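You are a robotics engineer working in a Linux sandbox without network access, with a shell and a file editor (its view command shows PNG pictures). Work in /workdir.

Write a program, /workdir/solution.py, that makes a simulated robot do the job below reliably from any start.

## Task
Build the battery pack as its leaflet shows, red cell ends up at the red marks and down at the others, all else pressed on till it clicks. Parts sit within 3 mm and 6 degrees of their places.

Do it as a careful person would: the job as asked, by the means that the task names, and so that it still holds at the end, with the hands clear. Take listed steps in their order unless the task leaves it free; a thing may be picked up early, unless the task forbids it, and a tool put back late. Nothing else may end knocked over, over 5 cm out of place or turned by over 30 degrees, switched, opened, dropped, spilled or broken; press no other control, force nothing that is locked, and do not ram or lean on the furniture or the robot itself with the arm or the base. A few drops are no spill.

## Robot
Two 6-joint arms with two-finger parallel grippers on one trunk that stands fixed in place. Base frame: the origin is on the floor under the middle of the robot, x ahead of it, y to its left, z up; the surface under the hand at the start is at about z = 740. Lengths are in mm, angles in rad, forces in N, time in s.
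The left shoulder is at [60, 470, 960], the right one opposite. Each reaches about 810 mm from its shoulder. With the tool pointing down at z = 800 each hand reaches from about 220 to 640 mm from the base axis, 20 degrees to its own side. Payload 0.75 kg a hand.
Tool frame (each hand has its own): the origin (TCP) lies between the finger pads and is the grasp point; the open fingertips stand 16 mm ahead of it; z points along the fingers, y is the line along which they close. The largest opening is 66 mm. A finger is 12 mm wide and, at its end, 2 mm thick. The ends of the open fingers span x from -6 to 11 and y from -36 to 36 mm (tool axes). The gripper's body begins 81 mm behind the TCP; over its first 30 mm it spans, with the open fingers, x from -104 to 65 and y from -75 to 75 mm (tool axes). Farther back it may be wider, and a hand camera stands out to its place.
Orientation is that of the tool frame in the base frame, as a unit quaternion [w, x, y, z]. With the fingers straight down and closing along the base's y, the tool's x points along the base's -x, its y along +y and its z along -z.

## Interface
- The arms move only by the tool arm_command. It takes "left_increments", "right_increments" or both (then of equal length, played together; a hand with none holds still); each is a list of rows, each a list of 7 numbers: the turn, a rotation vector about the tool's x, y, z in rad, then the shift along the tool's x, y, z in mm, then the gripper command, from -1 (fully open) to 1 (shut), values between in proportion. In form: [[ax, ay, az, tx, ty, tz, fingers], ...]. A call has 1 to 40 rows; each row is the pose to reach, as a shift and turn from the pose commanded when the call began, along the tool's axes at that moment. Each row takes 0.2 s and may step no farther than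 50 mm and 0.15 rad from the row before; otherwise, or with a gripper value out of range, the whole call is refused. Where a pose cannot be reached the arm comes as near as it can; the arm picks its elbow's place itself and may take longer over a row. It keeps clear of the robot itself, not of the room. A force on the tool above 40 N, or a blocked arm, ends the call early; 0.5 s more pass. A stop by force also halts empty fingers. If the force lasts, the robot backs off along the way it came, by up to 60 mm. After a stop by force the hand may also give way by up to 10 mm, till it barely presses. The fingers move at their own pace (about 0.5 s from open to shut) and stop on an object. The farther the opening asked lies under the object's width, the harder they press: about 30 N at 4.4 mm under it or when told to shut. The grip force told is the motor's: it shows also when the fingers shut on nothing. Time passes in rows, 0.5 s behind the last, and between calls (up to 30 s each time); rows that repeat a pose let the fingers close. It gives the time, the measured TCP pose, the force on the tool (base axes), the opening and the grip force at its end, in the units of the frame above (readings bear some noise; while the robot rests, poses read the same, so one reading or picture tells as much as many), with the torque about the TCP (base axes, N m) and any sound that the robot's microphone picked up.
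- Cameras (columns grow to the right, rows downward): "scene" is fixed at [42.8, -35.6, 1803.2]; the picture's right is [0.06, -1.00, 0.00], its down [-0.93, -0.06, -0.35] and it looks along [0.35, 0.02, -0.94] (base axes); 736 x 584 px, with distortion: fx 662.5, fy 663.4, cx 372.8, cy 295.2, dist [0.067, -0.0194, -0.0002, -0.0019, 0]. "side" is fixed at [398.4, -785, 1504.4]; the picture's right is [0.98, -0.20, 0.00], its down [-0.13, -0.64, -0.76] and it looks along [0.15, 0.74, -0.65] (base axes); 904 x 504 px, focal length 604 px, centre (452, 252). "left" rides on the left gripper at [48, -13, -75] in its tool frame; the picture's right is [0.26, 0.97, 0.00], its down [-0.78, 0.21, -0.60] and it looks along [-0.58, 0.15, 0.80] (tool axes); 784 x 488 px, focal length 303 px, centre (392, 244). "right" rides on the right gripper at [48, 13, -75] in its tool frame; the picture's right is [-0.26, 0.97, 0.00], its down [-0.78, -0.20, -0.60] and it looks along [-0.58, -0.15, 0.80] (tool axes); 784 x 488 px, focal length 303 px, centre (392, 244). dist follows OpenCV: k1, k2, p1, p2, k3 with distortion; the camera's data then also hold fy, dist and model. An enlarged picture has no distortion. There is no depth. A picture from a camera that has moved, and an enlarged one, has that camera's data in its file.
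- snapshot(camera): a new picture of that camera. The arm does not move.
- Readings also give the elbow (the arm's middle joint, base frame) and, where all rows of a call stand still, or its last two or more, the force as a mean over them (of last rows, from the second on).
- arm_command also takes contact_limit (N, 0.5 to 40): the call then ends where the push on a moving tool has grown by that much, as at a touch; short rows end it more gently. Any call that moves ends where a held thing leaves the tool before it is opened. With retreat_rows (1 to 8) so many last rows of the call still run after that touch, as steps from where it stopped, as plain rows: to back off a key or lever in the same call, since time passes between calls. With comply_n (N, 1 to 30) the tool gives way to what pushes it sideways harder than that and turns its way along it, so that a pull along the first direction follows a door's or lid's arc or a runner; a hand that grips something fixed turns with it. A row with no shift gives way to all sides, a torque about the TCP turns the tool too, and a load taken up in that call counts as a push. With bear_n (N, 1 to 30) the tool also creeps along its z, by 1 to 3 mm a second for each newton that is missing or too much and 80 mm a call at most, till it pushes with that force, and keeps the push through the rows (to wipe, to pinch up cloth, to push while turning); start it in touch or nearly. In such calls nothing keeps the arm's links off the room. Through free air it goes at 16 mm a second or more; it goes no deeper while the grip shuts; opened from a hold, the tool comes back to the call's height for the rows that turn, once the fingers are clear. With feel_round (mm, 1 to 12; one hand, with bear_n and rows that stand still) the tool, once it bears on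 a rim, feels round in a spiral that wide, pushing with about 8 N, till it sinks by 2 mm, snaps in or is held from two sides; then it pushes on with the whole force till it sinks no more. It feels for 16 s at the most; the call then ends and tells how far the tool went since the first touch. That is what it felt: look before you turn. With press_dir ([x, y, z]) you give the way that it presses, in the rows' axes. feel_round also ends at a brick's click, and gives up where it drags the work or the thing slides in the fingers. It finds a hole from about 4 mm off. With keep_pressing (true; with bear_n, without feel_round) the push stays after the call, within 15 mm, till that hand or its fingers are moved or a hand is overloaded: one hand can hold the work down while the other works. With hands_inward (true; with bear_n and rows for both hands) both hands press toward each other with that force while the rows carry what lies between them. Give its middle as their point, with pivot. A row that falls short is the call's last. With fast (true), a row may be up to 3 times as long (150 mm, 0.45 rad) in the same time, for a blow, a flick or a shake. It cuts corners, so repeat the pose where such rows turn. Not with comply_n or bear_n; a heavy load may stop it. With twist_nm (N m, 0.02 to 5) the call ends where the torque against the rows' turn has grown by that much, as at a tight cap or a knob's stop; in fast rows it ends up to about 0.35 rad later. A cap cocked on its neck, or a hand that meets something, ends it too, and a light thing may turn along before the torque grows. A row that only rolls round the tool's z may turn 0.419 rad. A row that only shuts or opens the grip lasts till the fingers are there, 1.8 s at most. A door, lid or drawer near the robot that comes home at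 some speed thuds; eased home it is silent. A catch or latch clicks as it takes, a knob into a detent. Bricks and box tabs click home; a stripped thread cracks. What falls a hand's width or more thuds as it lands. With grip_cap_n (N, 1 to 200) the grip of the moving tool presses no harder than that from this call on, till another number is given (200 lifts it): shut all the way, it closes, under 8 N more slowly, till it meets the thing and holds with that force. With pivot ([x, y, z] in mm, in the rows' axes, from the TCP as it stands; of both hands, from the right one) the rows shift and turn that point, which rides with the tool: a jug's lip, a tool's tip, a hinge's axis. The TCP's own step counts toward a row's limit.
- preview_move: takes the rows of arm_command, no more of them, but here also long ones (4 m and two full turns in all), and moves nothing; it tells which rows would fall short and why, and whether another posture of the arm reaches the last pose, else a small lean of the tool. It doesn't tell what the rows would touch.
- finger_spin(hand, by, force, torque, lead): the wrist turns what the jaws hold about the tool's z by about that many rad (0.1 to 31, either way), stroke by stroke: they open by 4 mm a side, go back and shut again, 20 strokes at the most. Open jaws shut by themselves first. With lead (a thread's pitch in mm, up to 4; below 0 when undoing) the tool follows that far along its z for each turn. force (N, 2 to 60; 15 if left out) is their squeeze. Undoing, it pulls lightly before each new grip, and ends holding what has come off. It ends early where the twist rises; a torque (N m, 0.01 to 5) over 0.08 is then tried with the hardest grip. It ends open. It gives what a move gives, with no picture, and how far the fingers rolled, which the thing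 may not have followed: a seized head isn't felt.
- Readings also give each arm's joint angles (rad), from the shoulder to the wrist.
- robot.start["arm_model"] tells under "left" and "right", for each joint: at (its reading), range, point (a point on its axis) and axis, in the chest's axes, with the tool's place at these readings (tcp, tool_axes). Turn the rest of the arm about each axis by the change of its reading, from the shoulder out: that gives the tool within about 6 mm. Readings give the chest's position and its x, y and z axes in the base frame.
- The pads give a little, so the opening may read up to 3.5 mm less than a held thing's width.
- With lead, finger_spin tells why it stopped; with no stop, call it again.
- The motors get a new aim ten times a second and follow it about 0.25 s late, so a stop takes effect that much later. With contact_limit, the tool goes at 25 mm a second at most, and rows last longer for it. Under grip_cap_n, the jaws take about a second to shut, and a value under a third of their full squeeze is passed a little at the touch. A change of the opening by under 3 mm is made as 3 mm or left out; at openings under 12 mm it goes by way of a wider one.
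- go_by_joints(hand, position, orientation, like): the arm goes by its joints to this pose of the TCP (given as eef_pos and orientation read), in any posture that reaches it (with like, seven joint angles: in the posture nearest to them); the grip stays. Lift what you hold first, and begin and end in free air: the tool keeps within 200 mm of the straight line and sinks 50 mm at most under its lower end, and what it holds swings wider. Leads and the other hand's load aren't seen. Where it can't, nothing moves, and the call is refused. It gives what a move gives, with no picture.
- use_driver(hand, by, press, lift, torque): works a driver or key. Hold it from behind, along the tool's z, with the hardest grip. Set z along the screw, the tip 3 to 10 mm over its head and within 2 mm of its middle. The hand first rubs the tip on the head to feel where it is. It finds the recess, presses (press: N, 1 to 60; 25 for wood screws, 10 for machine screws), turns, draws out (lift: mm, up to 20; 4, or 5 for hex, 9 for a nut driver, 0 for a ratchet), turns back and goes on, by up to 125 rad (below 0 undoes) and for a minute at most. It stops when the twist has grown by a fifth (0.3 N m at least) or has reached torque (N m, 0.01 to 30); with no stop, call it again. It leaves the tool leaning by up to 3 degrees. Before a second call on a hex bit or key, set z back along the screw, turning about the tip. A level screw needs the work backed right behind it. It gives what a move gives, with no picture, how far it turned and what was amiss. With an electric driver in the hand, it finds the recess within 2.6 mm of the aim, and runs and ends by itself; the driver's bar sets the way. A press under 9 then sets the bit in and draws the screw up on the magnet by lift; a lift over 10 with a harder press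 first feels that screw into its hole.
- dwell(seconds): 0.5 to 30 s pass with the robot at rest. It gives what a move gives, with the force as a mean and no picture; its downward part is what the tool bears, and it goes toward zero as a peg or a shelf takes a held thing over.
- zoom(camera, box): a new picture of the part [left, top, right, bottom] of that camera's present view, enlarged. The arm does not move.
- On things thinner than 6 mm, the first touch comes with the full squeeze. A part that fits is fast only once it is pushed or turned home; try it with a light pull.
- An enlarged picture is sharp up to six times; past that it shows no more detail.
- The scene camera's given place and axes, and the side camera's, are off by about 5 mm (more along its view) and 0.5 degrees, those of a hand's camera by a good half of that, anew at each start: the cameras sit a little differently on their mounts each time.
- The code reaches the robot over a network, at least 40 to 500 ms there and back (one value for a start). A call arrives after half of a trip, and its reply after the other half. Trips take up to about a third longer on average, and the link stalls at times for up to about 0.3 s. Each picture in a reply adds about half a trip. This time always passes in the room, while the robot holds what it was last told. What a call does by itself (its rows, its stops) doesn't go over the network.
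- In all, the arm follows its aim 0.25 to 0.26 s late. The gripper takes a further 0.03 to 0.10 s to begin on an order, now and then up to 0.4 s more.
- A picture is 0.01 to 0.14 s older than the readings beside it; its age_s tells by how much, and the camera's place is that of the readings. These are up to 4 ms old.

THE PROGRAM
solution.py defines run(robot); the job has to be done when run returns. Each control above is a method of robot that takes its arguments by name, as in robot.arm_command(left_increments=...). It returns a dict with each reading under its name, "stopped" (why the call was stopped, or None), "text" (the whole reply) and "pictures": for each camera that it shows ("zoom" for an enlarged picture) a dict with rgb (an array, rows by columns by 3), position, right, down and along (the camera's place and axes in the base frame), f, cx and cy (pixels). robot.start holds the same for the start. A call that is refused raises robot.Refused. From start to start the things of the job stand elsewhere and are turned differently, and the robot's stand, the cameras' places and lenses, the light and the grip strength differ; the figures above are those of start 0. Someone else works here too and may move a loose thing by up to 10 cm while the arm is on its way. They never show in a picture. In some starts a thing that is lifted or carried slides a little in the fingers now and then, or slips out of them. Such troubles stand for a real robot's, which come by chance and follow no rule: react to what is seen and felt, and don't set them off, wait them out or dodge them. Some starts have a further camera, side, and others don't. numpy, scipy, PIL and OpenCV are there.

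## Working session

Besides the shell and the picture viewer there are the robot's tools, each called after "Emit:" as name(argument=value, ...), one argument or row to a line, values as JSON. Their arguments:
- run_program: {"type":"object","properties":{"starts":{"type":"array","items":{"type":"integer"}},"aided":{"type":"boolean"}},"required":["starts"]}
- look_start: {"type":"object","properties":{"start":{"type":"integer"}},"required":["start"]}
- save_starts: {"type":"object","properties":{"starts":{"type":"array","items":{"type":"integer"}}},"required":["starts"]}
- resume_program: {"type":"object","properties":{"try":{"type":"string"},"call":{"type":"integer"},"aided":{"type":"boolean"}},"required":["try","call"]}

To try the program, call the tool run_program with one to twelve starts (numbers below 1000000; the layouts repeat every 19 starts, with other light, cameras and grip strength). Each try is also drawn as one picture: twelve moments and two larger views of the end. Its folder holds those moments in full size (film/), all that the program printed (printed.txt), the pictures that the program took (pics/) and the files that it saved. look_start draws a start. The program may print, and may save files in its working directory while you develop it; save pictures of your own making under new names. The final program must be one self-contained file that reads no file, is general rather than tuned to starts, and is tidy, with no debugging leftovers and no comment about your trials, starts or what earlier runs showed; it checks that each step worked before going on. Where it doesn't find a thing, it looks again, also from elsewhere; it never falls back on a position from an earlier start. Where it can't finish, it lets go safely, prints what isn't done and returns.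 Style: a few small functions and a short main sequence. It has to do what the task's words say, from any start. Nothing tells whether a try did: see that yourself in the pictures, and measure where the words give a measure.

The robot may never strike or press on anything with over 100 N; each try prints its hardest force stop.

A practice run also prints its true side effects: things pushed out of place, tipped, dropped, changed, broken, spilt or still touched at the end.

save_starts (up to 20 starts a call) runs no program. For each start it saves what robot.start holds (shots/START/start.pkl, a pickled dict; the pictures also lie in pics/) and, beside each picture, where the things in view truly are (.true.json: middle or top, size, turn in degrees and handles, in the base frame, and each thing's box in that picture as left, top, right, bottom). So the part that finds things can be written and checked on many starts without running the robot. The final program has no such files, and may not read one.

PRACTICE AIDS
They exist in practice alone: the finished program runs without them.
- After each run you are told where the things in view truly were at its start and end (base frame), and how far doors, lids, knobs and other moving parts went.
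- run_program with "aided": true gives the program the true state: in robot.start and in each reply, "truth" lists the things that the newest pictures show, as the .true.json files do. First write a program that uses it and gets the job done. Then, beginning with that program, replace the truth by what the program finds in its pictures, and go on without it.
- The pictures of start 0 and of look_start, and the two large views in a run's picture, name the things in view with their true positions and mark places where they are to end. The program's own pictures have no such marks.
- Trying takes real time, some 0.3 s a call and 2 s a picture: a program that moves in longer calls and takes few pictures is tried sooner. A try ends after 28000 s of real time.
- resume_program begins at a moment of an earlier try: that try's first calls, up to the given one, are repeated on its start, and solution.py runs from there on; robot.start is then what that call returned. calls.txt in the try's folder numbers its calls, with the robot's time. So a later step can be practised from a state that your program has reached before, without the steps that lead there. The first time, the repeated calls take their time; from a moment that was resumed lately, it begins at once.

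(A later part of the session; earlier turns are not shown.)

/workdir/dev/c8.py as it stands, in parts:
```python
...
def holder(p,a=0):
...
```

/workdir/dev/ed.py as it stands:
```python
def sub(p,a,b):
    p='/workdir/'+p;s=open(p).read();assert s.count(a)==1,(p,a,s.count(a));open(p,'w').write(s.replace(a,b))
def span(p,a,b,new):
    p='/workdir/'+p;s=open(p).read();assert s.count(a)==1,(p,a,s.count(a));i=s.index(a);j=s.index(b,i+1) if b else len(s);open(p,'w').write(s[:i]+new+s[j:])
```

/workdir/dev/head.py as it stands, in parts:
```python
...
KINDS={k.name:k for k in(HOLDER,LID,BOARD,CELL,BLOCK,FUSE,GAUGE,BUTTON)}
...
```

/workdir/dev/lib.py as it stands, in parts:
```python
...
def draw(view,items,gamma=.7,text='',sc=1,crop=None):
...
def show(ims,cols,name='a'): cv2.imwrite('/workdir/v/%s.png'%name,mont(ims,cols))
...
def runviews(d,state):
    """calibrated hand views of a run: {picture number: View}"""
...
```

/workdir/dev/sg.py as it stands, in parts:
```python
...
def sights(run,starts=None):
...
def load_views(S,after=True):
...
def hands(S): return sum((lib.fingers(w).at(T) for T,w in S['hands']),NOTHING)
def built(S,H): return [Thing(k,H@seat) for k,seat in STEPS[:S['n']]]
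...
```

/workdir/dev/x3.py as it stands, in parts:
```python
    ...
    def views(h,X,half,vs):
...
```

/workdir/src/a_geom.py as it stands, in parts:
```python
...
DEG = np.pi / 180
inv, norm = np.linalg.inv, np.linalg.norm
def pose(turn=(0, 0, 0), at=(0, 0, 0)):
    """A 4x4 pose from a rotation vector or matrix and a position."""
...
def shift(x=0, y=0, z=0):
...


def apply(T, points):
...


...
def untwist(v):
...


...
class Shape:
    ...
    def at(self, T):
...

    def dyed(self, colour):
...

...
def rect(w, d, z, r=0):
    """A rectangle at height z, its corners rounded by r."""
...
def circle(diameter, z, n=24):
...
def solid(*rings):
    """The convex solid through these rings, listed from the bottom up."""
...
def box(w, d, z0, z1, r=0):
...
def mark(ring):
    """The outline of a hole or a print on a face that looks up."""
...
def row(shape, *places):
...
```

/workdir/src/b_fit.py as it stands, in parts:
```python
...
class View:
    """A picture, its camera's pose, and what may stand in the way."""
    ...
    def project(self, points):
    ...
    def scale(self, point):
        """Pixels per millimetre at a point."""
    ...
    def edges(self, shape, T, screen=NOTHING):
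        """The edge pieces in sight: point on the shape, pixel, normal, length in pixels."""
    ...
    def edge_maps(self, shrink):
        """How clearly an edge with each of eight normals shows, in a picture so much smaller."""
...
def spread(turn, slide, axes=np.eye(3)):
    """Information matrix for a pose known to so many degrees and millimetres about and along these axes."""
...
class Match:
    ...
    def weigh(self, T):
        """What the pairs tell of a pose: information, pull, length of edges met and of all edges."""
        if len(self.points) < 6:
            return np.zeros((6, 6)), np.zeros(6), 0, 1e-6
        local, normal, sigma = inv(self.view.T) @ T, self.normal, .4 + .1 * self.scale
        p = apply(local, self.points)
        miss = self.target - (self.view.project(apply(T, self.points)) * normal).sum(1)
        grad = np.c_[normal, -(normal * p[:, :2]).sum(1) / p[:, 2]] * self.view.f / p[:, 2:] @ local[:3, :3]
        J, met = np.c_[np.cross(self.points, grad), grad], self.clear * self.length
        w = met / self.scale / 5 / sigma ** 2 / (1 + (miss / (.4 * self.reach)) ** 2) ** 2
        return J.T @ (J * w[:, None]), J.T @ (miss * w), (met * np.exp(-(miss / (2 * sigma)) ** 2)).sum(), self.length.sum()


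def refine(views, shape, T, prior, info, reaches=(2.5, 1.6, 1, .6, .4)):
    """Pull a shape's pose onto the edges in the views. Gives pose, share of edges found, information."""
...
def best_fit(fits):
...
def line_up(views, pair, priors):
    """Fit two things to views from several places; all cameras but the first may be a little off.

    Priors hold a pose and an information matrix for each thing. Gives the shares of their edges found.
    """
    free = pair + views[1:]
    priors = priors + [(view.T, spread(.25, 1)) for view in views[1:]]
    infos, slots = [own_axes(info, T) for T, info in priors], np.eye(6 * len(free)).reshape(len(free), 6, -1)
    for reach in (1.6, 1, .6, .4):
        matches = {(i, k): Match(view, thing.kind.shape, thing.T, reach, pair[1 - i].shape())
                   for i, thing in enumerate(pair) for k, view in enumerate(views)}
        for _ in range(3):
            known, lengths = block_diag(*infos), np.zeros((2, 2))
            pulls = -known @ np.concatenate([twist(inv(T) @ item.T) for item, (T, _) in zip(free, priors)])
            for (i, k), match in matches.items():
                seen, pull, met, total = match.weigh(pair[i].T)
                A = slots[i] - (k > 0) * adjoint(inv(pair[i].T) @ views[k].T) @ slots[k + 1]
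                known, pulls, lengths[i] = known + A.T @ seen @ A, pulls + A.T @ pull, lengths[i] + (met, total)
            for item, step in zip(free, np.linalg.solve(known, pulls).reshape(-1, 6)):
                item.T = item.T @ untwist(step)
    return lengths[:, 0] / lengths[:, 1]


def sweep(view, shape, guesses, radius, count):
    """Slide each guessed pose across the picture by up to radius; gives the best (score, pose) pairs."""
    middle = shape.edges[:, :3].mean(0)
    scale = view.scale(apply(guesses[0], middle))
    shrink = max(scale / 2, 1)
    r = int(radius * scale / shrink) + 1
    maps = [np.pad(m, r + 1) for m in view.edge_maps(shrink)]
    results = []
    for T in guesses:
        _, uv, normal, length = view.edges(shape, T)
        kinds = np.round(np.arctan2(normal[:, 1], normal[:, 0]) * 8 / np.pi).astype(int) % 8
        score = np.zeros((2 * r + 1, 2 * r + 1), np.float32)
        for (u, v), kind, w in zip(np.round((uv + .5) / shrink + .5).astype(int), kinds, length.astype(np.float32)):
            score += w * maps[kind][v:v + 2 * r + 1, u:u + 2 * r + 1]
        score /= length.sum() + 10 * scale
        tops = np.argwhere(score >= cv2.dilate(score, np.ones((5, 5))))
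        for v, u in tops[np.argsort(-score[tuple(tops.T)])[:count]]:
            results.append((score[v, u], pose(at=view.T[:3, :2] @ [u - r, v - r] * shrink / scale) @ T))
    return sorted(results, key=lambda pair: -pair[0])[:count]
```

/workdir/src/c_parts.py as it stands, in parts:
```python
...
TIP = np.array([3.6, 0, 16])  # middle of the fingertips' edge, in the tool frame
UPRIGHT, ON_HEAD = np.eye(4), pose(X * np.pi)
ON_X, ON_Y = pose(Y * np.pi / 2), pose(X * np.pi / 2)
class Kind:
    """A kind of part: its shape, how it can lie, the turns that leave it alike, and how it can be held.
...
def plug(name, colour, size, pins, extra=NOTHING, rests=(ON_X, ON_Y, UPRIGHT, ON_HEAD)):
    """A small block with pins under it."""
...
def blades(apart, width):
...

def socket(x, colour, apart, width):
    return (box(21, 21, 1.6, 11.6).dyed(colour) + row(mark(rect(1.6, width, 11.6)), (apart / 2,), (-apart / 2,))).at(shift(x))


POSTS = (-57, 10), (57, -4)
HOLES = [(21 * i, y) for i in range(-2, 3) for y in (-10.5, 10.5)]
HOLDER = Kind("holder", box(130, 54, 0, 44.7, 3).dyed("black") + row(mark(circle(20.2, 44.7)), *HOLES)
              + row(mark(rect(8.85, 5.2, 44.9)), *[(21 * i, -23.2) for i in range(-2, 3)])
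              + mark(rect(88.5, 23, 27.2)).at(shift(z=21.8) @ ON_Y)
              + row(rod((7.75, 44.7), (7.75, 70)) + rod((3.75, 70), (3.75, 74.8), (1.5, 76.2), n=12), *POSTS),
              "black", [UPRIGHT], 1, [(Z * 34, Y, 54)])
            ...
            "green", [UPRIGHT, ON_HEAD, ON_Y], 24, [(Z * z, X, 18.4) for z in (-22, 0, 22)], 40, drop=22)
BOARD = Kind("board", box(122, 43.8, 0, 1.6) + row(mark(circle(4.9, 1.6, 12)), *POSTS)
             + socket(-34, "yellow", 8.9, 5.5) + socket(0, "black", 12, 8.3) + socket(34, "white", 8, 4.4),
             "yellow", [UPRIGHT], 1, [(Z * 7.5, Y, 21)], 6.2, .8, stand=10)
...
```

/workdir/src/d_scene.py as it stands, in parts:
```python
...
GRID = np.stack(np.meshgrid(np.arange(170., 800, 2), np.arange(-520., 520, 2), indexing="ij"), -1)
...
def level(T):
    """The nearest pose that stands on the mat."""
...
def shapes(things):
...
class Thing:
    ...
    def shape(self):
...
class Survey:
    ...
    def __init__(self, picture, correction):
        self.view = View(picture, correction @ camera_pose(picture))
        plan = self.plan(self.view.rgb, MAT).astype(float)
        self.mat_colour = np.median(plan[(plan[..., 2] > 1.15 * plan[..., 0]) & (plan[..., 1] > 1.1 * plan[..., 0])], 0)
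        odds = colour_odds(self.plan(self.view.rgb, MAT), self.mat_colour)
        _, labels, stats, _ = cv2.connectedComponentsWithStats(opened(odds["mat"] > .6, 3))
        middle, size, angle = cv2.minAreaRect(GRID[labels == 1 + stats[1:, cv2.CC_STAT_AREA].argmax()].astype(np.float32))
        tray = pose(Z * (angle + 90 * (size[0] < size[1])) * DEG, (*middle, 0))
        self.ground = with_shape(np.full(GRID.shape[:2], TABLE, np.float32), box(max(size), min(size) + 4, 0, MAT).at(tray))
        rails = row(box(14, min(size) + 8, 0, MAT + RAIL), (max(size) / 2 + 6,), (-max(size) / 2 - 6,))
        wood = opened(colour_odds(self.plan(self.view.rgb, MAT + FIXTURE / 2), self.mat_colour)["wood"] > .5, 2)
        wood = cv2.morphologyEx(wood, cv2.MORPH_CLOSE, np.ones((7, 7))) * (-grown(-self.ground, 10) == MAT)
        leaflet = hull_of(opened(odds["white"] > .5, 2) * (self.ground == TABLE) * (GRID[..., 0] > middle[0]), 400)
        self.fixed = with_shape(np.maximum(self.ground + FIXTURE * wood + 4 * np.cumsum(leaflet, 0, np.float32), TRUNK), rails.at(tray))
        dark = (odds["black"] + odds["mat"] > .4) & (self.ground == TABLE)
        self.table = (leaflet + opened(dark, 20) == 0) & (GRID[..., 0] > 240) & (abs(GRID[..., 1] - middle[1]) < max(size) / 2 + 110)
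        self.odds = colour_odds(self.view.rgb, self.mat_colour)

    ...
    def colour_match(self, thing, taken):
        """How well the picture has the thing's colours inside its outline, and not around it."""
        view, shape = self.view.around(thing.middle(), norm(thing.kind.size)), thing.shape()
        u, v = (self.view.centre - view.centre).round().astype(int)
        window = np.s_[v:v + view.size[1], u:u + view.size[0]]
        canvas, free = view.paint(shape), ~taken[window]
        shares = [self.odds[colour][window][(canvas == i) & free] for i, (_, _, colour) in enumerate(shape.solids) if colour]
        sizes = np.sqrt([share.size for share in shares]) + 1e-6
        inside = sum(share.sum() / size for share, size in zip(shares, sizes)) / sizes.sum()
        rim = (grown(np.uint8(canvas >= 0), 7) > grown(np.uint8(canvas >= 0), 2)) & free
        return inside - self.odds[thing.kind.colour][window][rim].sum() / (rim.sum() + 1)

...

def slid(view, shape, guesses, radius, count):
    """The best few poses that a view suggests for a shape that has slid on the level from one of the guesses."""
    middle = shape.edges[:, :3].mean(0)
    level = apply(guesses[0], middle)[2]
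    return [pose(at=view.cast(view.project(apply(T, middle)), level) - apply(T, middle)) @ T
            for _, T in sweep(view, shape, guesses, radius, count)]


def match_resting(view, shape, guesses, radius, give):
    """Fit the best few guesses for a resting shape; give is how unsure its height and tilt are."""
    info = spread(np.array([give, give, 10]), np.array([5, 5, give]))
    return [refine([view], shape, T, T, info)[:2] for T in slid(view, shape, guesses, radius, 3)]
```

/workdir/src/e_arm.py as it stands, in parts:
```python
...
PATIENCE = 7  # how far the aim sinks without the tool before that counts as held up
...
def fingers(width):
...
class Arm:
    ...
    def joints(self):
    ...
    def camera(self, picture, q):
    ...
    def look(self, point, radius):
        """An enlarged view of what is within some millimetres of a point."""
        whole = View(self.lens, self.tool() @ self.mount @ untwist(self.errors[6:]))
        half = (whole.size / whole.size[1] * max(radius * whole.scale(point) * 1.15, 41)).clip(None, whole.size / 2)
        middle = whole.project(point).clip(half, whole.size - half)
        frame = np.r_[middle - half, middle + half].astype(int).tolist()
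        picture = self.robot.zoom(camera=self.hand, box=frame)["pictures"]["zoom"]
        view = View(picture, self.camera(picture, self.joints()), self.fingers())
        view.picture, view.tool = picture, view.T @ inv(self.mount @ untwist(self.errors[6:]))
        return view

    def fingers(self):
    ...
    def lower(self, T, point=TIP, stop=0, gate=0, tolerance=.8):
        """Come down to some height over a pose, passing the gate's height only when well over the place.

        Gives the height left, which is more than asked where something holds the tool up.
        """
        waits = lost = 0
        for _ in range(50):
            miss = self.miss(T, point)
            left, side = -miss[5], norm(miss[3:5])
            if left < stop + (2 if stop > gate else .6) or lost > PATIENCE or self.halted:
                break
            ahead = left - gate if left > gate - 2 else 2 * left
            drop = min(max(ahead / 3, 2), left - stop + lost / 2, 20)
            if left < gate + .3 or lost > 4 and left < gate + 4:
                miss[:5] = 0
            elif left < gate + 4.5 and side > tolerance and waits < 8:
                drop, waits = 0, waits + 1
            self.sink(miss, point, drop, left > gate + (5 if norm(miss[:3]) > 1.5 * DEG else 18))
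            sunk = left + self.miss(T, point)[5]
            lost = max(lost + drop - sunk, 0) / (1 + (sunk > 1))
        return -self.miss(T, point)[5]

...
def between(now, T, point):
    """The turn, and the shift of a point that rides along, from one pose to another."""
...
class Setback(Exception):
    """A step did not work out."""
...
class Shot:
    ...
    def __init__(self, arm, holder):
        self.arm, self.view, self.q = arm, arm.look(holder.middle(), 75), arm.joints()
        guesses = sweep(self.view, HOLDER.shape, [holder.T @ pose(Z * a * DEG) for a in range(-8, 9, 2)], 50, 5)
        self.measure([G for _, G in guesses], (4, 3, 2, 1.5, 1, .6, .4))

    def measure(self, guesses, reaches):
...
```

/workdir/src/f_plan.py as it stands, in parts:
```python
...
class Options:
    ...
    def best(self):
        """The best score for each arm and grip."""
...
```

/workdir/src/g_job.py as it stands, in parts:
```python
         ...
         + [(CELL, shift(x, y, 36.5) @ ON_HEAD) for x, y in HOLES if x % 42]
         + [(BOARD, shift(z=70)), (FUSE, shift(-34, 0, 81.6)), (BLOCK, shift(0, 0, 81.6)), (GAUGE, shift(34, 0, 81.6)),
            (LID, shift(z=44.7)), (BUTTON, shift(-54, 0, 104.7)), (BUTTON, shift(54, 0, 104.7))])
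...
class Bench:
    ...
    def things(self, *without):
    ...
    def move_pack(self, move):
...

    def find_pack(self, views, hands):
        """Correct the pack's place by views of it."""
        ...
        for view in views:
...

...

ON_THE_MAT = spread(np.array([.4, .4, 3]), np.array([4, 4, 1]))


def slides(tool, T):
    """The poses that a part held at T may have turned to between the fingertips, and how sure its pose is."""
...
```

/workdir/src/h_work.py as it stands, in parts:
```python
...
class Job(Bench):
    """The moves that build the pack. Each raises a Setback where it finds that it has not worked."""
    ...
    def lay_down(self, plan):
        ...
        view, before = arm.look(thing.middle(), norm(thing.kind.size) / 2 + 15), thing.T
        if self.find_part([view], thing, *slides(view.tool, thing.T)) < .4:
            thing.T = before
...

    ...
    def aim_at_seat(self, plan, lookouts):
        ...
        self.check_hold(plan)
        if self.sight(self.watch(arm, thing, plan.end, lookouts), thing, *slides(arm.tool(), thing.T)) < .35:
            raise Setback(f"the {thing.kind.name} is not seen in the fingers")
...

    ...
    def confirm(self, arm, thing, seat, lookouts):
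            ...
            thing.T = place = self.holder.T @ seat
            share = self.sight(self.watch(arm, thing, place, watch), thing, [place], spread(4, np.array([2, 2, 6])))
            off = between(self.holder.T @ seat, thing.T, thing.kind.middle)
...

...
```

View /workdir/v/a.png

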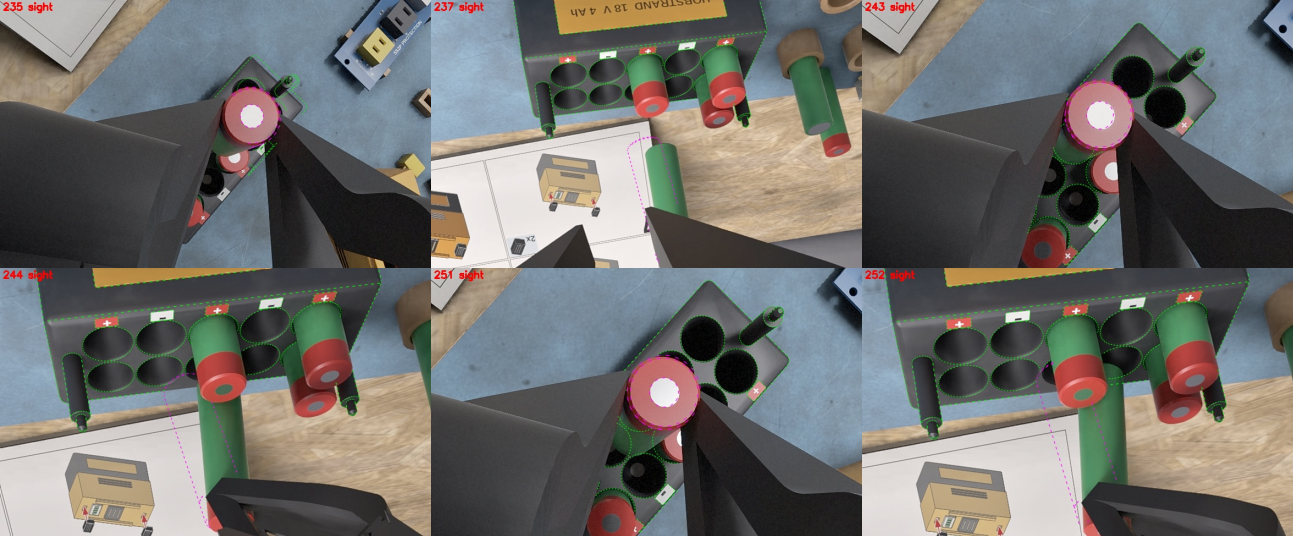

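```bash
cd /workdir/dev; python - <<'E'
from ed import *
span('src/b_fit.py','def sweep(',None,'''def sweep(views, shape, guesses, radius, count, axes=(X, Y)):
    """Slide guessed poses along two axes by up to radius. Gives the few that suit all the views best."""
    middle = apply(guesses[0], shape.edges[:, :3].mean(0))
    steps = np.linspace(-radius, radius, 2 * int(min(radius * 1.5, 80)) + 1)
    offsets = np.dstack(np.meshgrid(steps, steps)) @ np.array(axes)
    scores = np.zeros((len(guesses), len(steps), len(steps)), np.float32)
    for view in views:
        shrink = max(view.scale(middle) / 2, 1)
        moves = ((view.project(middle + offsets) - view.project(middle)) / shrink).clip(-200, 200)
        r = int(abs(moves).max()) + 1
        maps = [np.pad(m, r + 1) for m in view.edge_maps(shrink)]
        for total, T in zip(scores, guesses):
            _, uv, normal, length = view.edges(shape, T)
            kinds = np.round(np.arctan2(normal[:, 1], normal[:, 0]) * 8 / np.pi).astype(int) % 8
            weights, score = length / (length.sum() + 20 * view.scale(middle)), np.zeros((2 * r + 1,) * 2, np.float32)
            for (u, v), kind, w in zip(np.round((uv + .5) / shrink + .5).astype(int), kinds, np.float32(weights)):
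                score += w * maps[kind][v:v + 2 * r + 1, u:u + 2 * r + 1]
            total += cv2.remap(score, np.float32(moves + r), None, cv2.INTER_LINEAR)
    tops = np.argwhere(scores >= [cv2.dilate(total, np.ones((5, 5))) for total in scores])
    return [pose(at=offsets[i, j]) @ guesses[k] for k, i, j in tops[np.argsort(-scores[tuple(tops.T)])[:count]]]
''')
sub('src/b_fit.py','''        J, met = np.c_[np.cross(self.points, grad), grad], self.clear * self.length
        w = met / self.scale / 5 / sigma ** 2 / (1 + (miss / (.4 * self.reach)) ** 2) ** 2
''','''        J, met = np.c_[np.cross(self.points, grad), grad], self.clear * self.length / self.scale
        w = met / 5 / sigma ** 2 / (1 + (miss / (.4 * self.reach)) ** 2) ** 2
''')
sub('src/b_fit.py','(met * np.exp(-(miss / (2 * sigma)) ** 2)).sum(), self.length.sum()','met @ np.exp(-(miss / (2 * sigma)) ** 2), self.length.sum() / self.scale')
sub('src/b_fit.py','''Gives the shares of their edges found.''','''Gives the share of the second
    thing's edges that is found in the view that suits it least.''')
sub('src/b_fit.py','known, lengths = block_diag(*infos), np.zeros((2, 2))','known, shares = block_diag(*infos), []')
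sub('src/b_fit.py','''                known, pulls, lengths[i] = known + A.T @ seen @ A, pulls + A.T @ pull, lengths[i] + (met, total)
''','''                known, pulls = known + A.T @ seen @ A, pulls + A.T @ pull
                shares += [(met + 10) / (total + 20)] * i
''')
sub('src/b_fit.py','return lengths[:, 0] / lengths[:, 1]','return min(shares)')
span('src/d_scene.py','def slid(','def match_resting','')
sub('src/d_scene.py','slid(view, shape, guesses, radius, 3)','sweep([view], shape, guesses, radius, 3)')
sub('src/d_scene.py','''        inside = sum(share.sum() / size for share, size in zip(shares, sizes)) / sizes.sum()
''','''        inside = sum(share.sum() / size for share, size in zip(shares, sizes)) / sizes.sum()
        inside *= min(2.5 * free[canvas >= 0].sum() / ((canvas >= 0).sum() + 1), 1)
''')
sub('src/d_scene.py','(GRID[..., 0] > 240)','(abs(GRID[..., 0] - 480) < 240)')
sub('src/e_arm.py','''        guesses = sweep(self.view, HOLDER.shape, [holder.T @ pose(Z * a * DEG) for a in range(-8, 9, 2)], 50, 5)
        self.measure([G for _, G in guesses], (4, 3, 2, 1.5, 1, .6, .4))''','''        turned = [holder.T @ pose(Z * a * DEG) for a in range(-8, 9, 2)]
        self.measure(sweep([self.view], HOLDER.shape, turned, 50, 5, self.view.T[:3, :2].T), (4, 3, 2, 1.5, 1, .6, .4))''')
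sub('src/e_arm.py','''        view = View(picture, self.camera(picture, self.joints()), self.fingers())
        view.picture, view.tool = picture, view.T @ inv(self.mount @ untwist(self.errors[6:]))
''','''        view = View(picture, self.camera(picture, self.joints()), self.fingers())
        view.picture, view.fingers = picture, view.screen
''')
sub('src/e_arm.py','''            if left < stop + (2 if stop > gate else .6) or lost > PATIENCE or self.halted:''','''            held_up = lost > PATIENCE and self.reply[self.hand + "_ft_force"][2] > 5.5
            if left < stop + (2 if stop > gate else .6) or held_up or self.halted:''')
span('src/g_job.py','    def find_pack','ON_THE_MAT = ','''    def screen(self, views, things):
        """Tell the views of both hands what may hide things from them. The first view is the working hand's."""
        for view in views:
            view.screen = views[0].fingers + view.fingers + shapes(things)

    def find_pack(self, views):
        """Correct the pack's place by views of it."""
        self.screen(views, self.loose)
        pack, T = self.pack(), self.holder.T
        guesses = [T] + sweep(views, pack, [level(T) @ pose(Z * a * DEG) for a in range(-6, 7, 2)], 15, 2)
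        found, quality, _ = best_fit(refine(views, pack, G, level(G), ON_THE_MAT) for G in guesses)
        if quality < .3:
            raise Setback("the holder is not where it was")
        self.move_pack(found @ inv(T))

    def find_part(self, views, thing, play):
        """Fit a part that is thought to be at its pose, but may have moved within some play."""
        self.screen(views, self.things(thing))
        shape, T, (guesses, axes, info) = thing.kind.shape, thing.T, play
        guesses = [T] + sweep(views, shape, guesses, 10, 3, axes)
        thing.T, quality, _ = best_fit(refine(views, shape, G, T, info) for G in guesses)
        return quality

    def sight(self, views, thing, play):
        """Find a part and the pack under it in views from both hands. Gives the share of the part's edges found."""
        base, prior = self.base(thing.kind), thing.T
        self.find_pack(views)
        self.find_part(views, thing, play)
        self.screen(views, self.things(thing, base))
        pair = [Thing(base.kind, base.T), thing]
        upright = level(self.holder.T) @ inv(self.holder.T) @ base.T
        share = line_up(views, pair, [(upright, ON_THE_MAT), (prior, play[2])])
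        self.move_pack(pair[0].T @ inv(base.T))
        return share


''')
span('src/g_job.py','def slides',None,'''def in_fingers(tool, T):
    """The play of a part held at T: the poses it may have turned to, the ways it may slide, and how sure its pose is."""
    tip = apply(tool, TIP)
    turned = [pose(tool[:3, 1] * a * DEG, tip) @ pose(at=-tip) @ T for a in range(-36, 37, 3)]
    return turned, tool[:3, [0, 2]].T, spread(np.array([3, 12, 3]), np.array([6, 1.5, 6]), tool[:3, :3])


def in_seat(T):
    """The play of a part that was let go at T: it may lean or stand proud."""
    leaning = [T @ pose(axis * a * DEG) for axis in (X, Y) for a in (0, -12, -6, 6, 12)]
    return leaning, (T[:3, 1], Z), spread(6, np.array([3, 3, 6]))
''')
sub('src/h_work.py','''        if self.find_part([view], thing, *slides(view.tool, thing.T)) < .4:''','''        if self.find_part([view], thing, in_fingers(arm.tool(), thing.T)) < .5:''')
sub('src/h_work.py','thing, *slides(arm.tool(), thing.T)) < .35','thing, in_fingers(arm.tool(), thing.T)) < .45')
sub('src/h_work.py','thing, [place], spread(4, np.array([2, 2, 6])))','thing, in_seat(place))')
span('src/c_parts.py','def socket','POSTS =','''def socket(x, colour, apart, width):
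    mouths = row(mark(rect(3.65, width + 2.3, 12.1)), (apart / 2,), (-apart / 2,))
    return (box(21.1, 21.1, 1.6, 12.1).dyed(colour) + mouths).at(shift(x))


''')
span('src/c_parts.py','BOARD = Kind',None,'''BOARD = Kind("board", box(122.2, 43.8, 0, 1.6) + row(mark(circle(4.9, 1.6, 12)), *POSTS)
             + socket(-34, "yellow", 8.9, 5.2) + socket(0, "black", 12, 8) + socket(34, "white", 8, 4.2),
             "yellow", [UPRIGHT], 1, [(Z * 10.5, Y, 21)], 6.2, .8, stand=10)
FUSE = plug("fuse", "yellow", (19, 10.2, 13), blades(8.9, 5.2))
BLOCK = plug("terminal block", "black", (26, 30, 21), blades(12, 8), row(mark(rect(2, 22.4, 21)), (-8,), (0,), (8,)))
GAUGE = plug("gauge", "white", (16, 24, 20), blades(8, 4.2), row(mark(rect(7.2, 3.2, 20)), *[(0, y) for y in (-7.5, -2.5, 2.5, 7.5)]))
BUTTON = plug("button", "black", (14, 22, 9), solid(rect(3.6, 9.6, -8), rect(6, 12, -6.8), rect(6, 12, 0)).dyed("black"))
LID = Kind("lid", box(130, 54.2, 0, 56.4).dyed("yellow") + row(box(79.2, 4.7, 56.4, 60.2), (0, 22.4), (0, -22.4))
           + mark(rect(29, 33, 56.4)) + row(mark(rect(18.4, 27.4, 56.4)), (34,)) + row(mark(rect(6.4, 13.4, 56.4)), (54,), (-54,))
           + row(mark(rect(60.4, 2.9, 27.2)).at(ON_Y), *[(0, 0, z) for z in (11.5, 16.5, 21.5)]),
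           "yellow", [UPRIGHT], 1, [(Z * 46, Y, 54)], 30)
''')
span('src/g_job.py','         + [(BOARD','BASES','''         + [(BOARD, shift(z=70)), (FUSE, shift(-34, 0, 82.1)), (BLOCK, shift(0, 0, 82.1)), (GAUGE, shift(34, 0, 82.1)),
            (LID, shift(z=44.3)), (BUTTON, shift(-54, 0, 100.7)), (BUTTON, shift(54, 0, 100.7))])
''')
E
cat > r3.py <<'E'
from sg import *
run=int(sys.argv[1]);Ss=sights(run,[int(a) for a in sys.argv[2].split(',')]);VV={}
sel=eval(sys.argv[3]) if len(sys.argv)>3 else (lambda S:True)
ims=[]
for S in Ss:
    if not sel(S): continue
    if S['s'] not in VV: VV[S['s']]=runviews(S['d'],S['state'])
    vs=load_views(S,False)
    for v in vs: v.fingers=VV[S['s']][v.m].screen
    tool=VV[S['s']][S['m']].tool;w=[w for T,w in S['hands'] if norm(T[:3,3]-tool[:3,3])<5][0]
    job=Job.__new__(Job);job.holder=Thing(HOLDER,S['holder']);job.built=built(S,S['holder']);th=Thing(KINDS[S['kind']],S['T']);job.loose=[th]
    held=len(S['args'][0])==11 if len(S['args'])>1 else len(S['args'][0][0])>12
    t0=time.time();q=job.sight(vs,th,in_fingers(tool,th.T) if held else in_seat(th.T))
    k=[57,57,57,1,1,1];rel=inv(job.holder.T)@th.T;old=inv(S['after'][1])@S['after'][0]
    print(S['s'],S['m'],S['kind'][:4],'H' if held else 'C','q%.2f'%q,'moved',(between(S['T'],th.T,th.kind.middle)*k).round(1),'vs old',(between(old,rel,th.kind.middle)*k).round(1),'%.1fs'%(time.time()-t0))
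    job.screen(vs,job.things(th))
    ims+=[draw(v,[(th.kind.shape,th.T)],sc=.5,text=str(v.m)) for v in vs[:2]]
show(ims[:12],4)
E
python r3.py 27 37 'lambda S:230<S["m"]<300'
```

```text
37 235 cell H q0.26 moved [ 0.7 -0.4  0.1 -1.9  3.5  6.6] vs old [ 2.7  6.8 -0.3 -3.8 -3.8  6.3] 0.9s
37 243 cell H q0.22 moved [ 5.7  1.8 -0.6  0.   0.7 -2.3] vs old [-7.4 11.   0.3 -7.8  0.9  0.9] 0.9s
37 251 cell H q0.81 moved [14.5  5.2  4.3 -2.7  8.3  3.4] vs old [-0.1 13.8  4.  -8.3 -0.1  3.1] 0.9s
37 264 cell H q0.30 moved [13.2  6.8 -0.1 -4.3  7.8  4.8] vs old [-5.3 14.1  0.1 -8.4 -3.2  5. ] 1.3s
37 276 cell H q0.36 moved [17.   6.5  2.7 -4.   9.3  3.9] vs old [ -5.   18.3   2.1 -10.4  -3.1   2.6] 1.2s
37 290 cell H q0.35 moved [29.2 14.4  4.9 -7.9 15.2  6.9] vs old [-2.9  6.7  1.1 -3.4 -2.5  5. ] 1.2s
```

```bash
cd /workdir; wc -l src/*.py; cat src/a_geom.py src/b_fit.py
```

```text
  156 src/a_geom.py
  183 src/b_fit.py
  100 src/c_parts.py
  194 src/d_scene.py
  323 src/e_arm.py
  126 src/f_plan.py
  190 src/g_job.py
  234 src/h_work.py
 1506 total
import copy
import functools
import itertools

import cv2
import numpy as np
from scipy.linalg import block_diag
from scipy.optimize import least_squares, lsq_linear
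from scipy.spatial import cKDTree
from scipy.spatial.transform import Rotation

# ---------------------------------------------------------------- poses (mm, rad)

X, Y, Z = np.eye(3)
DEG = np.pi / 180
inv, norm = np.linalg.inv, np.linalg.norm


def pose(turn=(0, 0, 0), at=(0, 0, 0)):
    """A 4x4 pose from a rotation vector or matrix and a position."""
    turn = np.asarray(turn, float)
    T = np.eye(4)
    T[:3, :3] = cv2.Rodrigues(turn)[0] if turn.ndim == 1 else turn
    T[:3, 3] = at
    return T


def shift(x=0, y=0, z=0):
    return pose(at=(x, y, z))


def apply(T, points):
    return np.asarray(points, float) @ T[:3, :3].T + T[:3, 3]


def twist(T):
    """Rotation vector and position of a pose, as six numbers."""
    return np.r_[Rotation.from_matrix(T[:3, :3]).as_rotvec(), T[:3, 3]]


def untwist(v):
    return pose(v[:3], v[3:])


def adjoint(T):
    """The matrix that takes a small twist from the pose's own axes into the outer ones."""
    R = T[:3, :3]
    return np.block([[R, 0 * R], [np.cross(T[:3, 3], R.T).T, R]])


def unit(v):
    return v / (norm(v, axis=-1, keepdims=True) + 1e-12)


# ---------------------------------------------------------------- shapes

class Shape:
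    """Convex solids (corners, planes, colour), and short pieces of the edges that a camera may see on them.

    A row of edges holds middle, direction, the two faces' normals, length and whether
    the edge shows on the outline only (0), always (1) or off the outline only (2).
    """

    def __init__(self, edges, solids=()):
        self.edges, self.solids = edges, list(solids)

    def __add__(self, other):
        return Shape(np.vstack([self.edges, other.edges]), self.solids + other.solids)

    def at(self, T):
        edges = self.edges.copy()
        edges[:, :12] = (edges[:, :12].reshape(-1, 3) @ T[:3, :3].T).reshape(-1, 12)
        edges[:, :3] += T[:3, 3]
        return Shape(edges, [(apply(T, corners), planes @ inv(T), colour) for corners, planes, colour in self.solids])

    def dyed(self, colour):
        return Shape(self.edges, [(corners, planes, colour) for corners, planes, _ in self.solids])

    def corners(self):
        return np.vstack([corners for corners, _, _ in self.solids])


NOTHING = Shape(np.zeros((0, 14)))


def cut(a, b, n1, n2, crisp):
    """Edges from a to b, cut into pieces of about 2.5 mm."""
    length = norm(b - a, axis=1)
    count = np.ceil(length / 2.513).astype(int)
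    i = np.repeat(np.arange(len(a)), count)
    t = np.concatenate([(np.arange(n) + .5) / n for n in count])[:, None]
    return np.c_[a[i] + t * (b - a)[i], unit(b - a)[i], n1[i], n2[i], length[i] / count[i], crisp[i]]


def rect(w, d, z, r=0):
    """A rectangle at height z, its corners rounded by r."""
    arc = np.array([0, 30, 60, 90] if r else [0]) * DEG
    return np.array([[sx * (w / 2 - r) + r * np.cos(a + k * np.pi / 2),
                      sy * (d / 2 - r) + r * np.sin(a + k * np.pi / 2), z]
                     for k, (sx, sy) in enumerate([(1, 1), (-1, 1), (-1, -1), (1, -1)]) for a in arc])


def circle(diameter, z, n=24):
    a = np.arange(n) * 2 * np.pi / n
    return np.c_[diameter / 2 * np.cos(a), diameter / 2 * np.sin(a), np.full(n, z)]


def solid(*rings):
    """The convex solid through these rings, listed from the bottom up."""
    v = np.array(rings)
    nxt = np.roll(v, -1, 1)
    side = unit(np.cross(nxt[1:] - v[:-1], v[1:] - nxt[:-1]))
    cap = np.broadcast_to(Z, v[:1].shape)
    faces = np.concatenate([-cap, side, cap])
    a, b, n1, n2 = (np.concatenate(pair).reshape(-1, 3) for pair in (
        (v, v[:-1]), (nxt, v[1:]), (faces[:-1], side), (faces[1:], np.roll(side, 1, 1))))
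    normals = np.vstack([side.reshape(-1, 3), -Z, Z])
    corners = v.reshape(-1, 3)
    planes = np.c_[normals, -(corners @ normals.T).max(0)]
    return Shape(cut(a, b, n1, n2, (n1 * n2).sum(1) < .75), [(corners, planes, None)])


def box(w, d, z0, z1, r=0):
    if not r:
        return solid(rect(w, d, z0), rect(w, d, z1))
    steps = [(r * (1 - np.sin(a)), r * (1 - np.cos(a))) for a in np.array([10, 45, 90]) * DEG]
    heights = [(i, z0 + h) for i, h in steps] + [(i, z1 - h) for i, h in steps[::-1]]
    creases = box(w - .58 * r, d - .58 * r, z0 + .29 * r, z1 - .29 * r).edges
    creases[:, 13] = 2
    return solid(*[rect(w - 2 * i, d - 2 * i, z, r - i) for i, z in heights]) + Shape(creases)


def rod(*levels, n=24):
    """A round solid from (diameter, height) pairs."""
    return solid(*[circle(diameter, z, n) for diameter, z in levels])


def mark(ring):
    """The outline of a hole or a print on a face that looks up."""
    up = np.broadcast_to(Z, ring.shape)
    return Shape(cut(ring, np.roll(ring, -1, 0), up, up, np.ones(len(ring))))


def row(shape, *places):
    return sum((shape.at(shift(*place)) for place in places), NOTHING)


def hidden(points, eye, solids, grow=-.15):
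    """Which points have one of the solids between them and the eye."""
    out = np.zeros(len(points), bool)
    for _, planes, _ in solids:
        here = points @ planes[:, :3].T + planes[:, 3] - grow
        slope = planes[:, :3] @ eye + planes[:, 3] - grow - here
        t = -here / np.where(abs(slope) < 1e-9, 1e-9, slope)
        out |= np.where(slope < 0, t, 0).max(1).clip(0) < np.where(slope >= 0, t, 1).min(1).clip(None, 1)
    return out


# ---------------------------------------------------------------- fitting shapes to pictures

class View:
    """A picture, its camera's pose, and what may stand in the way."""

    def __init__(self, picture, T=None, screen=NOTHING):
        self.rgb, self.f = picture["rgb"], picture["f"]
        self.centre = np.array([picture["cx"], picture["cy"]]) - .5
        self.size = np.array(self.rgb.shape[1::-1])
        self.T = camera_pose(picture) if T is None else T
        self.screen = screen
        self.tone = cv2.GaussianBlur(np.log(self.rgb.astype(np.float32) + 25), (0, 0), 1.0)

    def around(self, point, radius):
        """The part of the view within so many millimetres of a point."""
        uv, r = self.project(point), radius * self.scale(point)
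        low = (uv - r).clip(0, self.size - 16).astype(int)
        high = (uv + r).clip(low + 16, self.size).astype(int)
        cx, cy = self.centre + .5 - low
        return View(dict(rgb=self.rgb[low[1]:high[1], low[0]:high[0]], f=self.f, cx=cx, cy=cy), self.T, self.screen)

    def project(self, points):
        local = apply(inv(self.T), points)
        return local[..., :2] / local[..., 2:].clip(1) * self.f + self.centre

    def cast(self, uv, height):
        """Where the rays through these pixels meet a level plane."""
        uv = np.asarray(uv, float)
        rays = np.concatenate([(uv - self.centre) / self.f, np.ones_like(uv[..., :1])], -1) @ self.T[:3, :3].T
        return self.T[:3, 3] + rays * (height - self.T[2, 3]) / rays[..., 2:]

    def scale(self, point):
        """Pixels per millimetre at a point."""
        return self.f / max(apply(inv(self.T), point)[2], 1)

    def paint(self, shape):
        """For each pixel, the number of the shape's solid that it shows, or -1."""
        canvas = np.full(self.size[::-1], -1, np.int16)
        for i in np.argsort([corners[:, 2].max() for corners, _, _ in shape.solids]):
            hull = cv2.convexHull(self.project(shape.solids[i][0]).clip(-9999, 9999).astype(np.float32))
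            cv2.fillConvexPoly(canvas, hull.round().astype(np.int32), int(i))
        return canvas

    def edges(self, shape, T, screen=NOTHING):
        """The edge pieces in sight: point on the shape, pixel, normal, length in pixels."""
        e, eye = shape.edges, apply(inv(T), self.T[:3, 3])
        sight = unit(eye - e[:, :3])
        a, b = (sight * e[:, 6:9]).sum(1), (sight * e[:, 9:12]).sum(1)
        e = e[((a * b < 0) & (e[:, 13] < 2)) | ((e[:, 13] > 0) & (np.minimum(a, b) > .1 * e[:, 13]))]
        uv = self.project(apply(T, e[:, :3]))
        along = self.project(apply(T, e[:, :3] + e[:, 3:6] * e[:, 12:13])) - uv
        keep = ((uv > 3) & (uv < self.size - 4)).all(1)
        keep[keep] = ~hidden(e[keep, :3], eye, shape.solids)
        keep[keep] = ~hidden(apply(T, e[keep, :3]), self.T[:3, 3], self.screen.solids + screen.solids, .1)
        return e[keep, :3], uv[keep], unit(along[keep]) @ [[0, 1], [-1, 0]], norm(along[keep], axis=1)

    def nearest_edge(self, uv, normal, length, reach):
        """How far along each normal the likeliest edge lies, and how clear it is (0 to 1)."""
        steps = np.arange(-np.ceil(reach) - 2, np.ceil(reach) + 3)
        across = uv[:, None] + steps[:, None] * normal[:, None]
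        along = (normal @ [[0, -1], [1, 0]] * length[:, None])[:, None]
        profile = sum(cv2.remap(self.tone, (across + k * along).astype(np.float32), None, cv2.INTER_LINEAR,
                                borderMode=cv2.BORDER_REPLICATE) for k in np.linspace(-.4, .4, 5)) / 5
        slope = norm(profile[:, 2:] - profile[:, :-2], axis=2)
        before, peak, after = slope[:, :-2], slope[:, 1:-1], slope[:, 2:]
        clear = peak ** 2 / (peak ** 2 + .1 ** 2) * (peak >= np.maximum(before, after))
        offset = steps[2:-2] + ((before - after) / np.minimum(before - 2 * peak + after, -1e-6) / 2).clip(-1, 1)
        best = (clear * peak ** .25 * np.exp(-(offset / reach) ** 2)).argmax(1)
        rows = np.arange(len(uv))
        return offset[rows, best], clear[rows, best]

    def edge_maps(self, shrink):
        """How clearly an edge with each of eight normals shows, in a picture so much smaller."""
        tone = cv2.resize(self.tone, None, fx=1 / shrink, fy=1 / shrink, interpolation=cv2.INTER_AREA)
        gx, gy = (cv2.Sobel(tone, cv2.CV_32F, i, 1 - i) / 4 for i in (1, 0))
        xx, xy, yy = ((a * b).sum(2) for a, b in ((gx, gx), (gx, gy), (gy, gy)))
        maps = [((xx - yy) * np.cos(2 * a) + 2 * xy * np.sin(2 * a) - .4 * (xx + yy)).clip(0) / (xx + yy + .02)
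                for a in np.arange(8) * np.pi / 8]
        return [cv2.GaussianBlur(m.astype(np.float32), (0, 0), 1.0) for m in maps]


def camera_pose(picture):
    axes = np.c_[picture["right"], picture["down"], picture["along"]]
    return pose(Rotation.from_matrix(axes).as_matrix(), picture["position"])


def spread(turn, slide, axes=np.eye(3)):
    """Information matrix for a pose known to so many degrees and millimetres about and along these axes."""
    A = np.kron(np.eye(2), axes)
    return A @ np.diag(1 / np.r_[np.ones(3) * turn * DEG, np.ones(3) * slide] ** 2) @ A.T


def own_axes(info, T):
    A = np.kron(np.eye(2), T[:3, :3])
    return A.T @ info @ A


class Match:
    """The edge pieces of a shape, paired with the edges that a view shows within some millimetres of them."""

    def __init__(self, view, shape, T, reach, screen=NOTHING):
        self.view, (self.points, uv, self.normal, self.length) = view, view.edges(shape, T, screen)
        if len(uv):
            self.scale = view.scale(apply(T, self.points.mean(0)))
            self.reach = max(reach * self.scale, 2.5)
            offset, self.clear = view.nearest_edge(uv, self.normal, self.length, self.reach)
            self.target = (uv * self.normal).sum(1) + offset

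    def weigh(self, T):
        """What the pairs tell of a pose: information, pull, length of edges met and of all edges."""
        if len(self.points) < 6:
            return np.zeros((6, 6)), np.zeros(6), 0, 1e-6
        local, normal, sigma = inv(self.view.T) @ T, self.normal, .4 + .1 * self.scale
        p = apply(local, self.points)
        miss = self.target - (self.view.project(apply(T, self.points)) * normal).sum(1)
        grad = np.c_[normal, -(normal * p[:, :2]).sum(1) / p[:, 2]] * self.view.f / p[:, 2:] @ local[:3, :3]
        J, met = np.c_[np.cross(self.points, grad), grad], self.clear * self.length / self.scale
        w = met / 5 / sigma ** 2 / (1 + (miss / (.4 * self.reach)) ** 2) ** 2
        return J.T @ (J * w[:, None]), J.T @ (miss * w), met @ np.exp(-(miss / (2 * sigma)) ** 2), self.length.sum() / self.scale


def refine(views, shape, T, prior, info, reaches=(2.5, 1.6, 1, .6, .4)):
    """Pull a shape's pose onto the edges in the views. Gives pose, share of edges found, information."""
    info = own_axes(info, prior)
    for reach in reaches:
        matches = [Match(view, shape, T, reach) for view in views]
        for _ in range(3):
            seen, pull, met, total = map(sum, zip(*(match.weigh(T) for match in matches)))
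            T = T @ untwist(np.linalg.solve(seen + info, pull - info @ twist(inv(prior) @ T)))
    return T, met / total, seen


def best_fit(fits):
    return max(fits, key=lambda fit: fit[1])


def line_up(views, pair, priors):
    """Fit two things to views from several places; all cameras but the first may be a little off.

    Priors hold a pose and an information matrix for each thing. Gives the share of the second
    thing's edges that is found in the view that suits it least.
    """
    free = pair + views[1:]
    priors = priors + [(view.T, spread(.25, 1)) for view in views[1:]]
    infos, slots = [own_axes(info, T) for T, info in priors], np.eye(6 * len(free)).reshape(len(free), 6, -1)
    for reach in (1.6, 1, .6, .4):
        matches = {(i, k): Match(view, thing.kind.shape, thing.T, reach, pair[1 - i].shape())
                   for i, thing in enumerate(pair) for k, view in enumerate(views)}
        for _ in range(3):
            known, shares = block_diag(*infos), []
            pulls = -known @ np.concatenate([twist(inv(T) @ item.T) for item, (T, _) in zip(free, priors)])
            for (i, k), match in matches.items():
                seen, pull, met, total = match.weigh(pair[i].T)
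                A = slots[i] - (k > 0) * adjoint(inv(pair[i].T) @ views[k].T) @ slots[k + 1]
                known, pulls = known + A.T @ seen @ A, pulls + A.T @ pull
                shares += [(met + 10) / (total + 20)] * i
            for item, step in zip(free, np.linalg.solve(known, pulls).reshape(-1, 6)):
                item.T = item.T @ untwist(step)
    return min(shares)


def sweep(views, shape, guesses, radius, count, axes=(X, Y)):
    """Slide guessed poses along two axes by up to radius. Gives the few that suit all the views best."""
    middle = apply(guesses[0], shape.edges[:, :3].mean(0))
    steps = np.linspace(-radius, radius, 2 * int(min(radius * 1.5, 80)) + 1)
    offsets = np.dstack(np.meshgrid(steps, steps)) @ np.array(axes)
    scores = np.zeros((len(guesses), len(steps), len(steps)), np.float32)
    for view in views:
        shrink = max(view.scale(middle) / 2, 1)
        moves = ((view.project(middle + offsets) - view.project(middle)) / shrink).clip(-200, 200)
        r = int(abs(moves).max()) + 1
        maps = [np.pad(m, r + 1) for m in view.edge_maps(shrink)]
        for total, T in zip(scores, guesses):
            _, uv, normal, length = view.edges(shape, T)
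            kinds = np.round(np.arctan2(normal[:, 1], normal[:, 0]) * 8 / np.pi).astype(int) % 8
            weights, score = length / (length.sum() + 20 * view.scale(middle)), np.zeros((2 * r + 1,) * 2, np.float32)
            for (u, v), kind, w in zip(np.round((uv + .5) / shrink + .5).astype(int), kinds, np.float32(weights)):
                score += w * maps[kind][v:v + 2 * r + 1, u:u + 2 * r + 1]
            total += cv2.remap(score, np.float32(moves + r), None, cv2.INTER_LINEAR)
    tops = np.argwhere(scores >= [cv2.dilate(total, np.ones((5, 5))) for total in scores])
    return [pose(at=offsets[i, j]) @ guesses[k] for k, i, j in tops[np.argsort(-scores[tuple(tops.T)])[:count]]]
```

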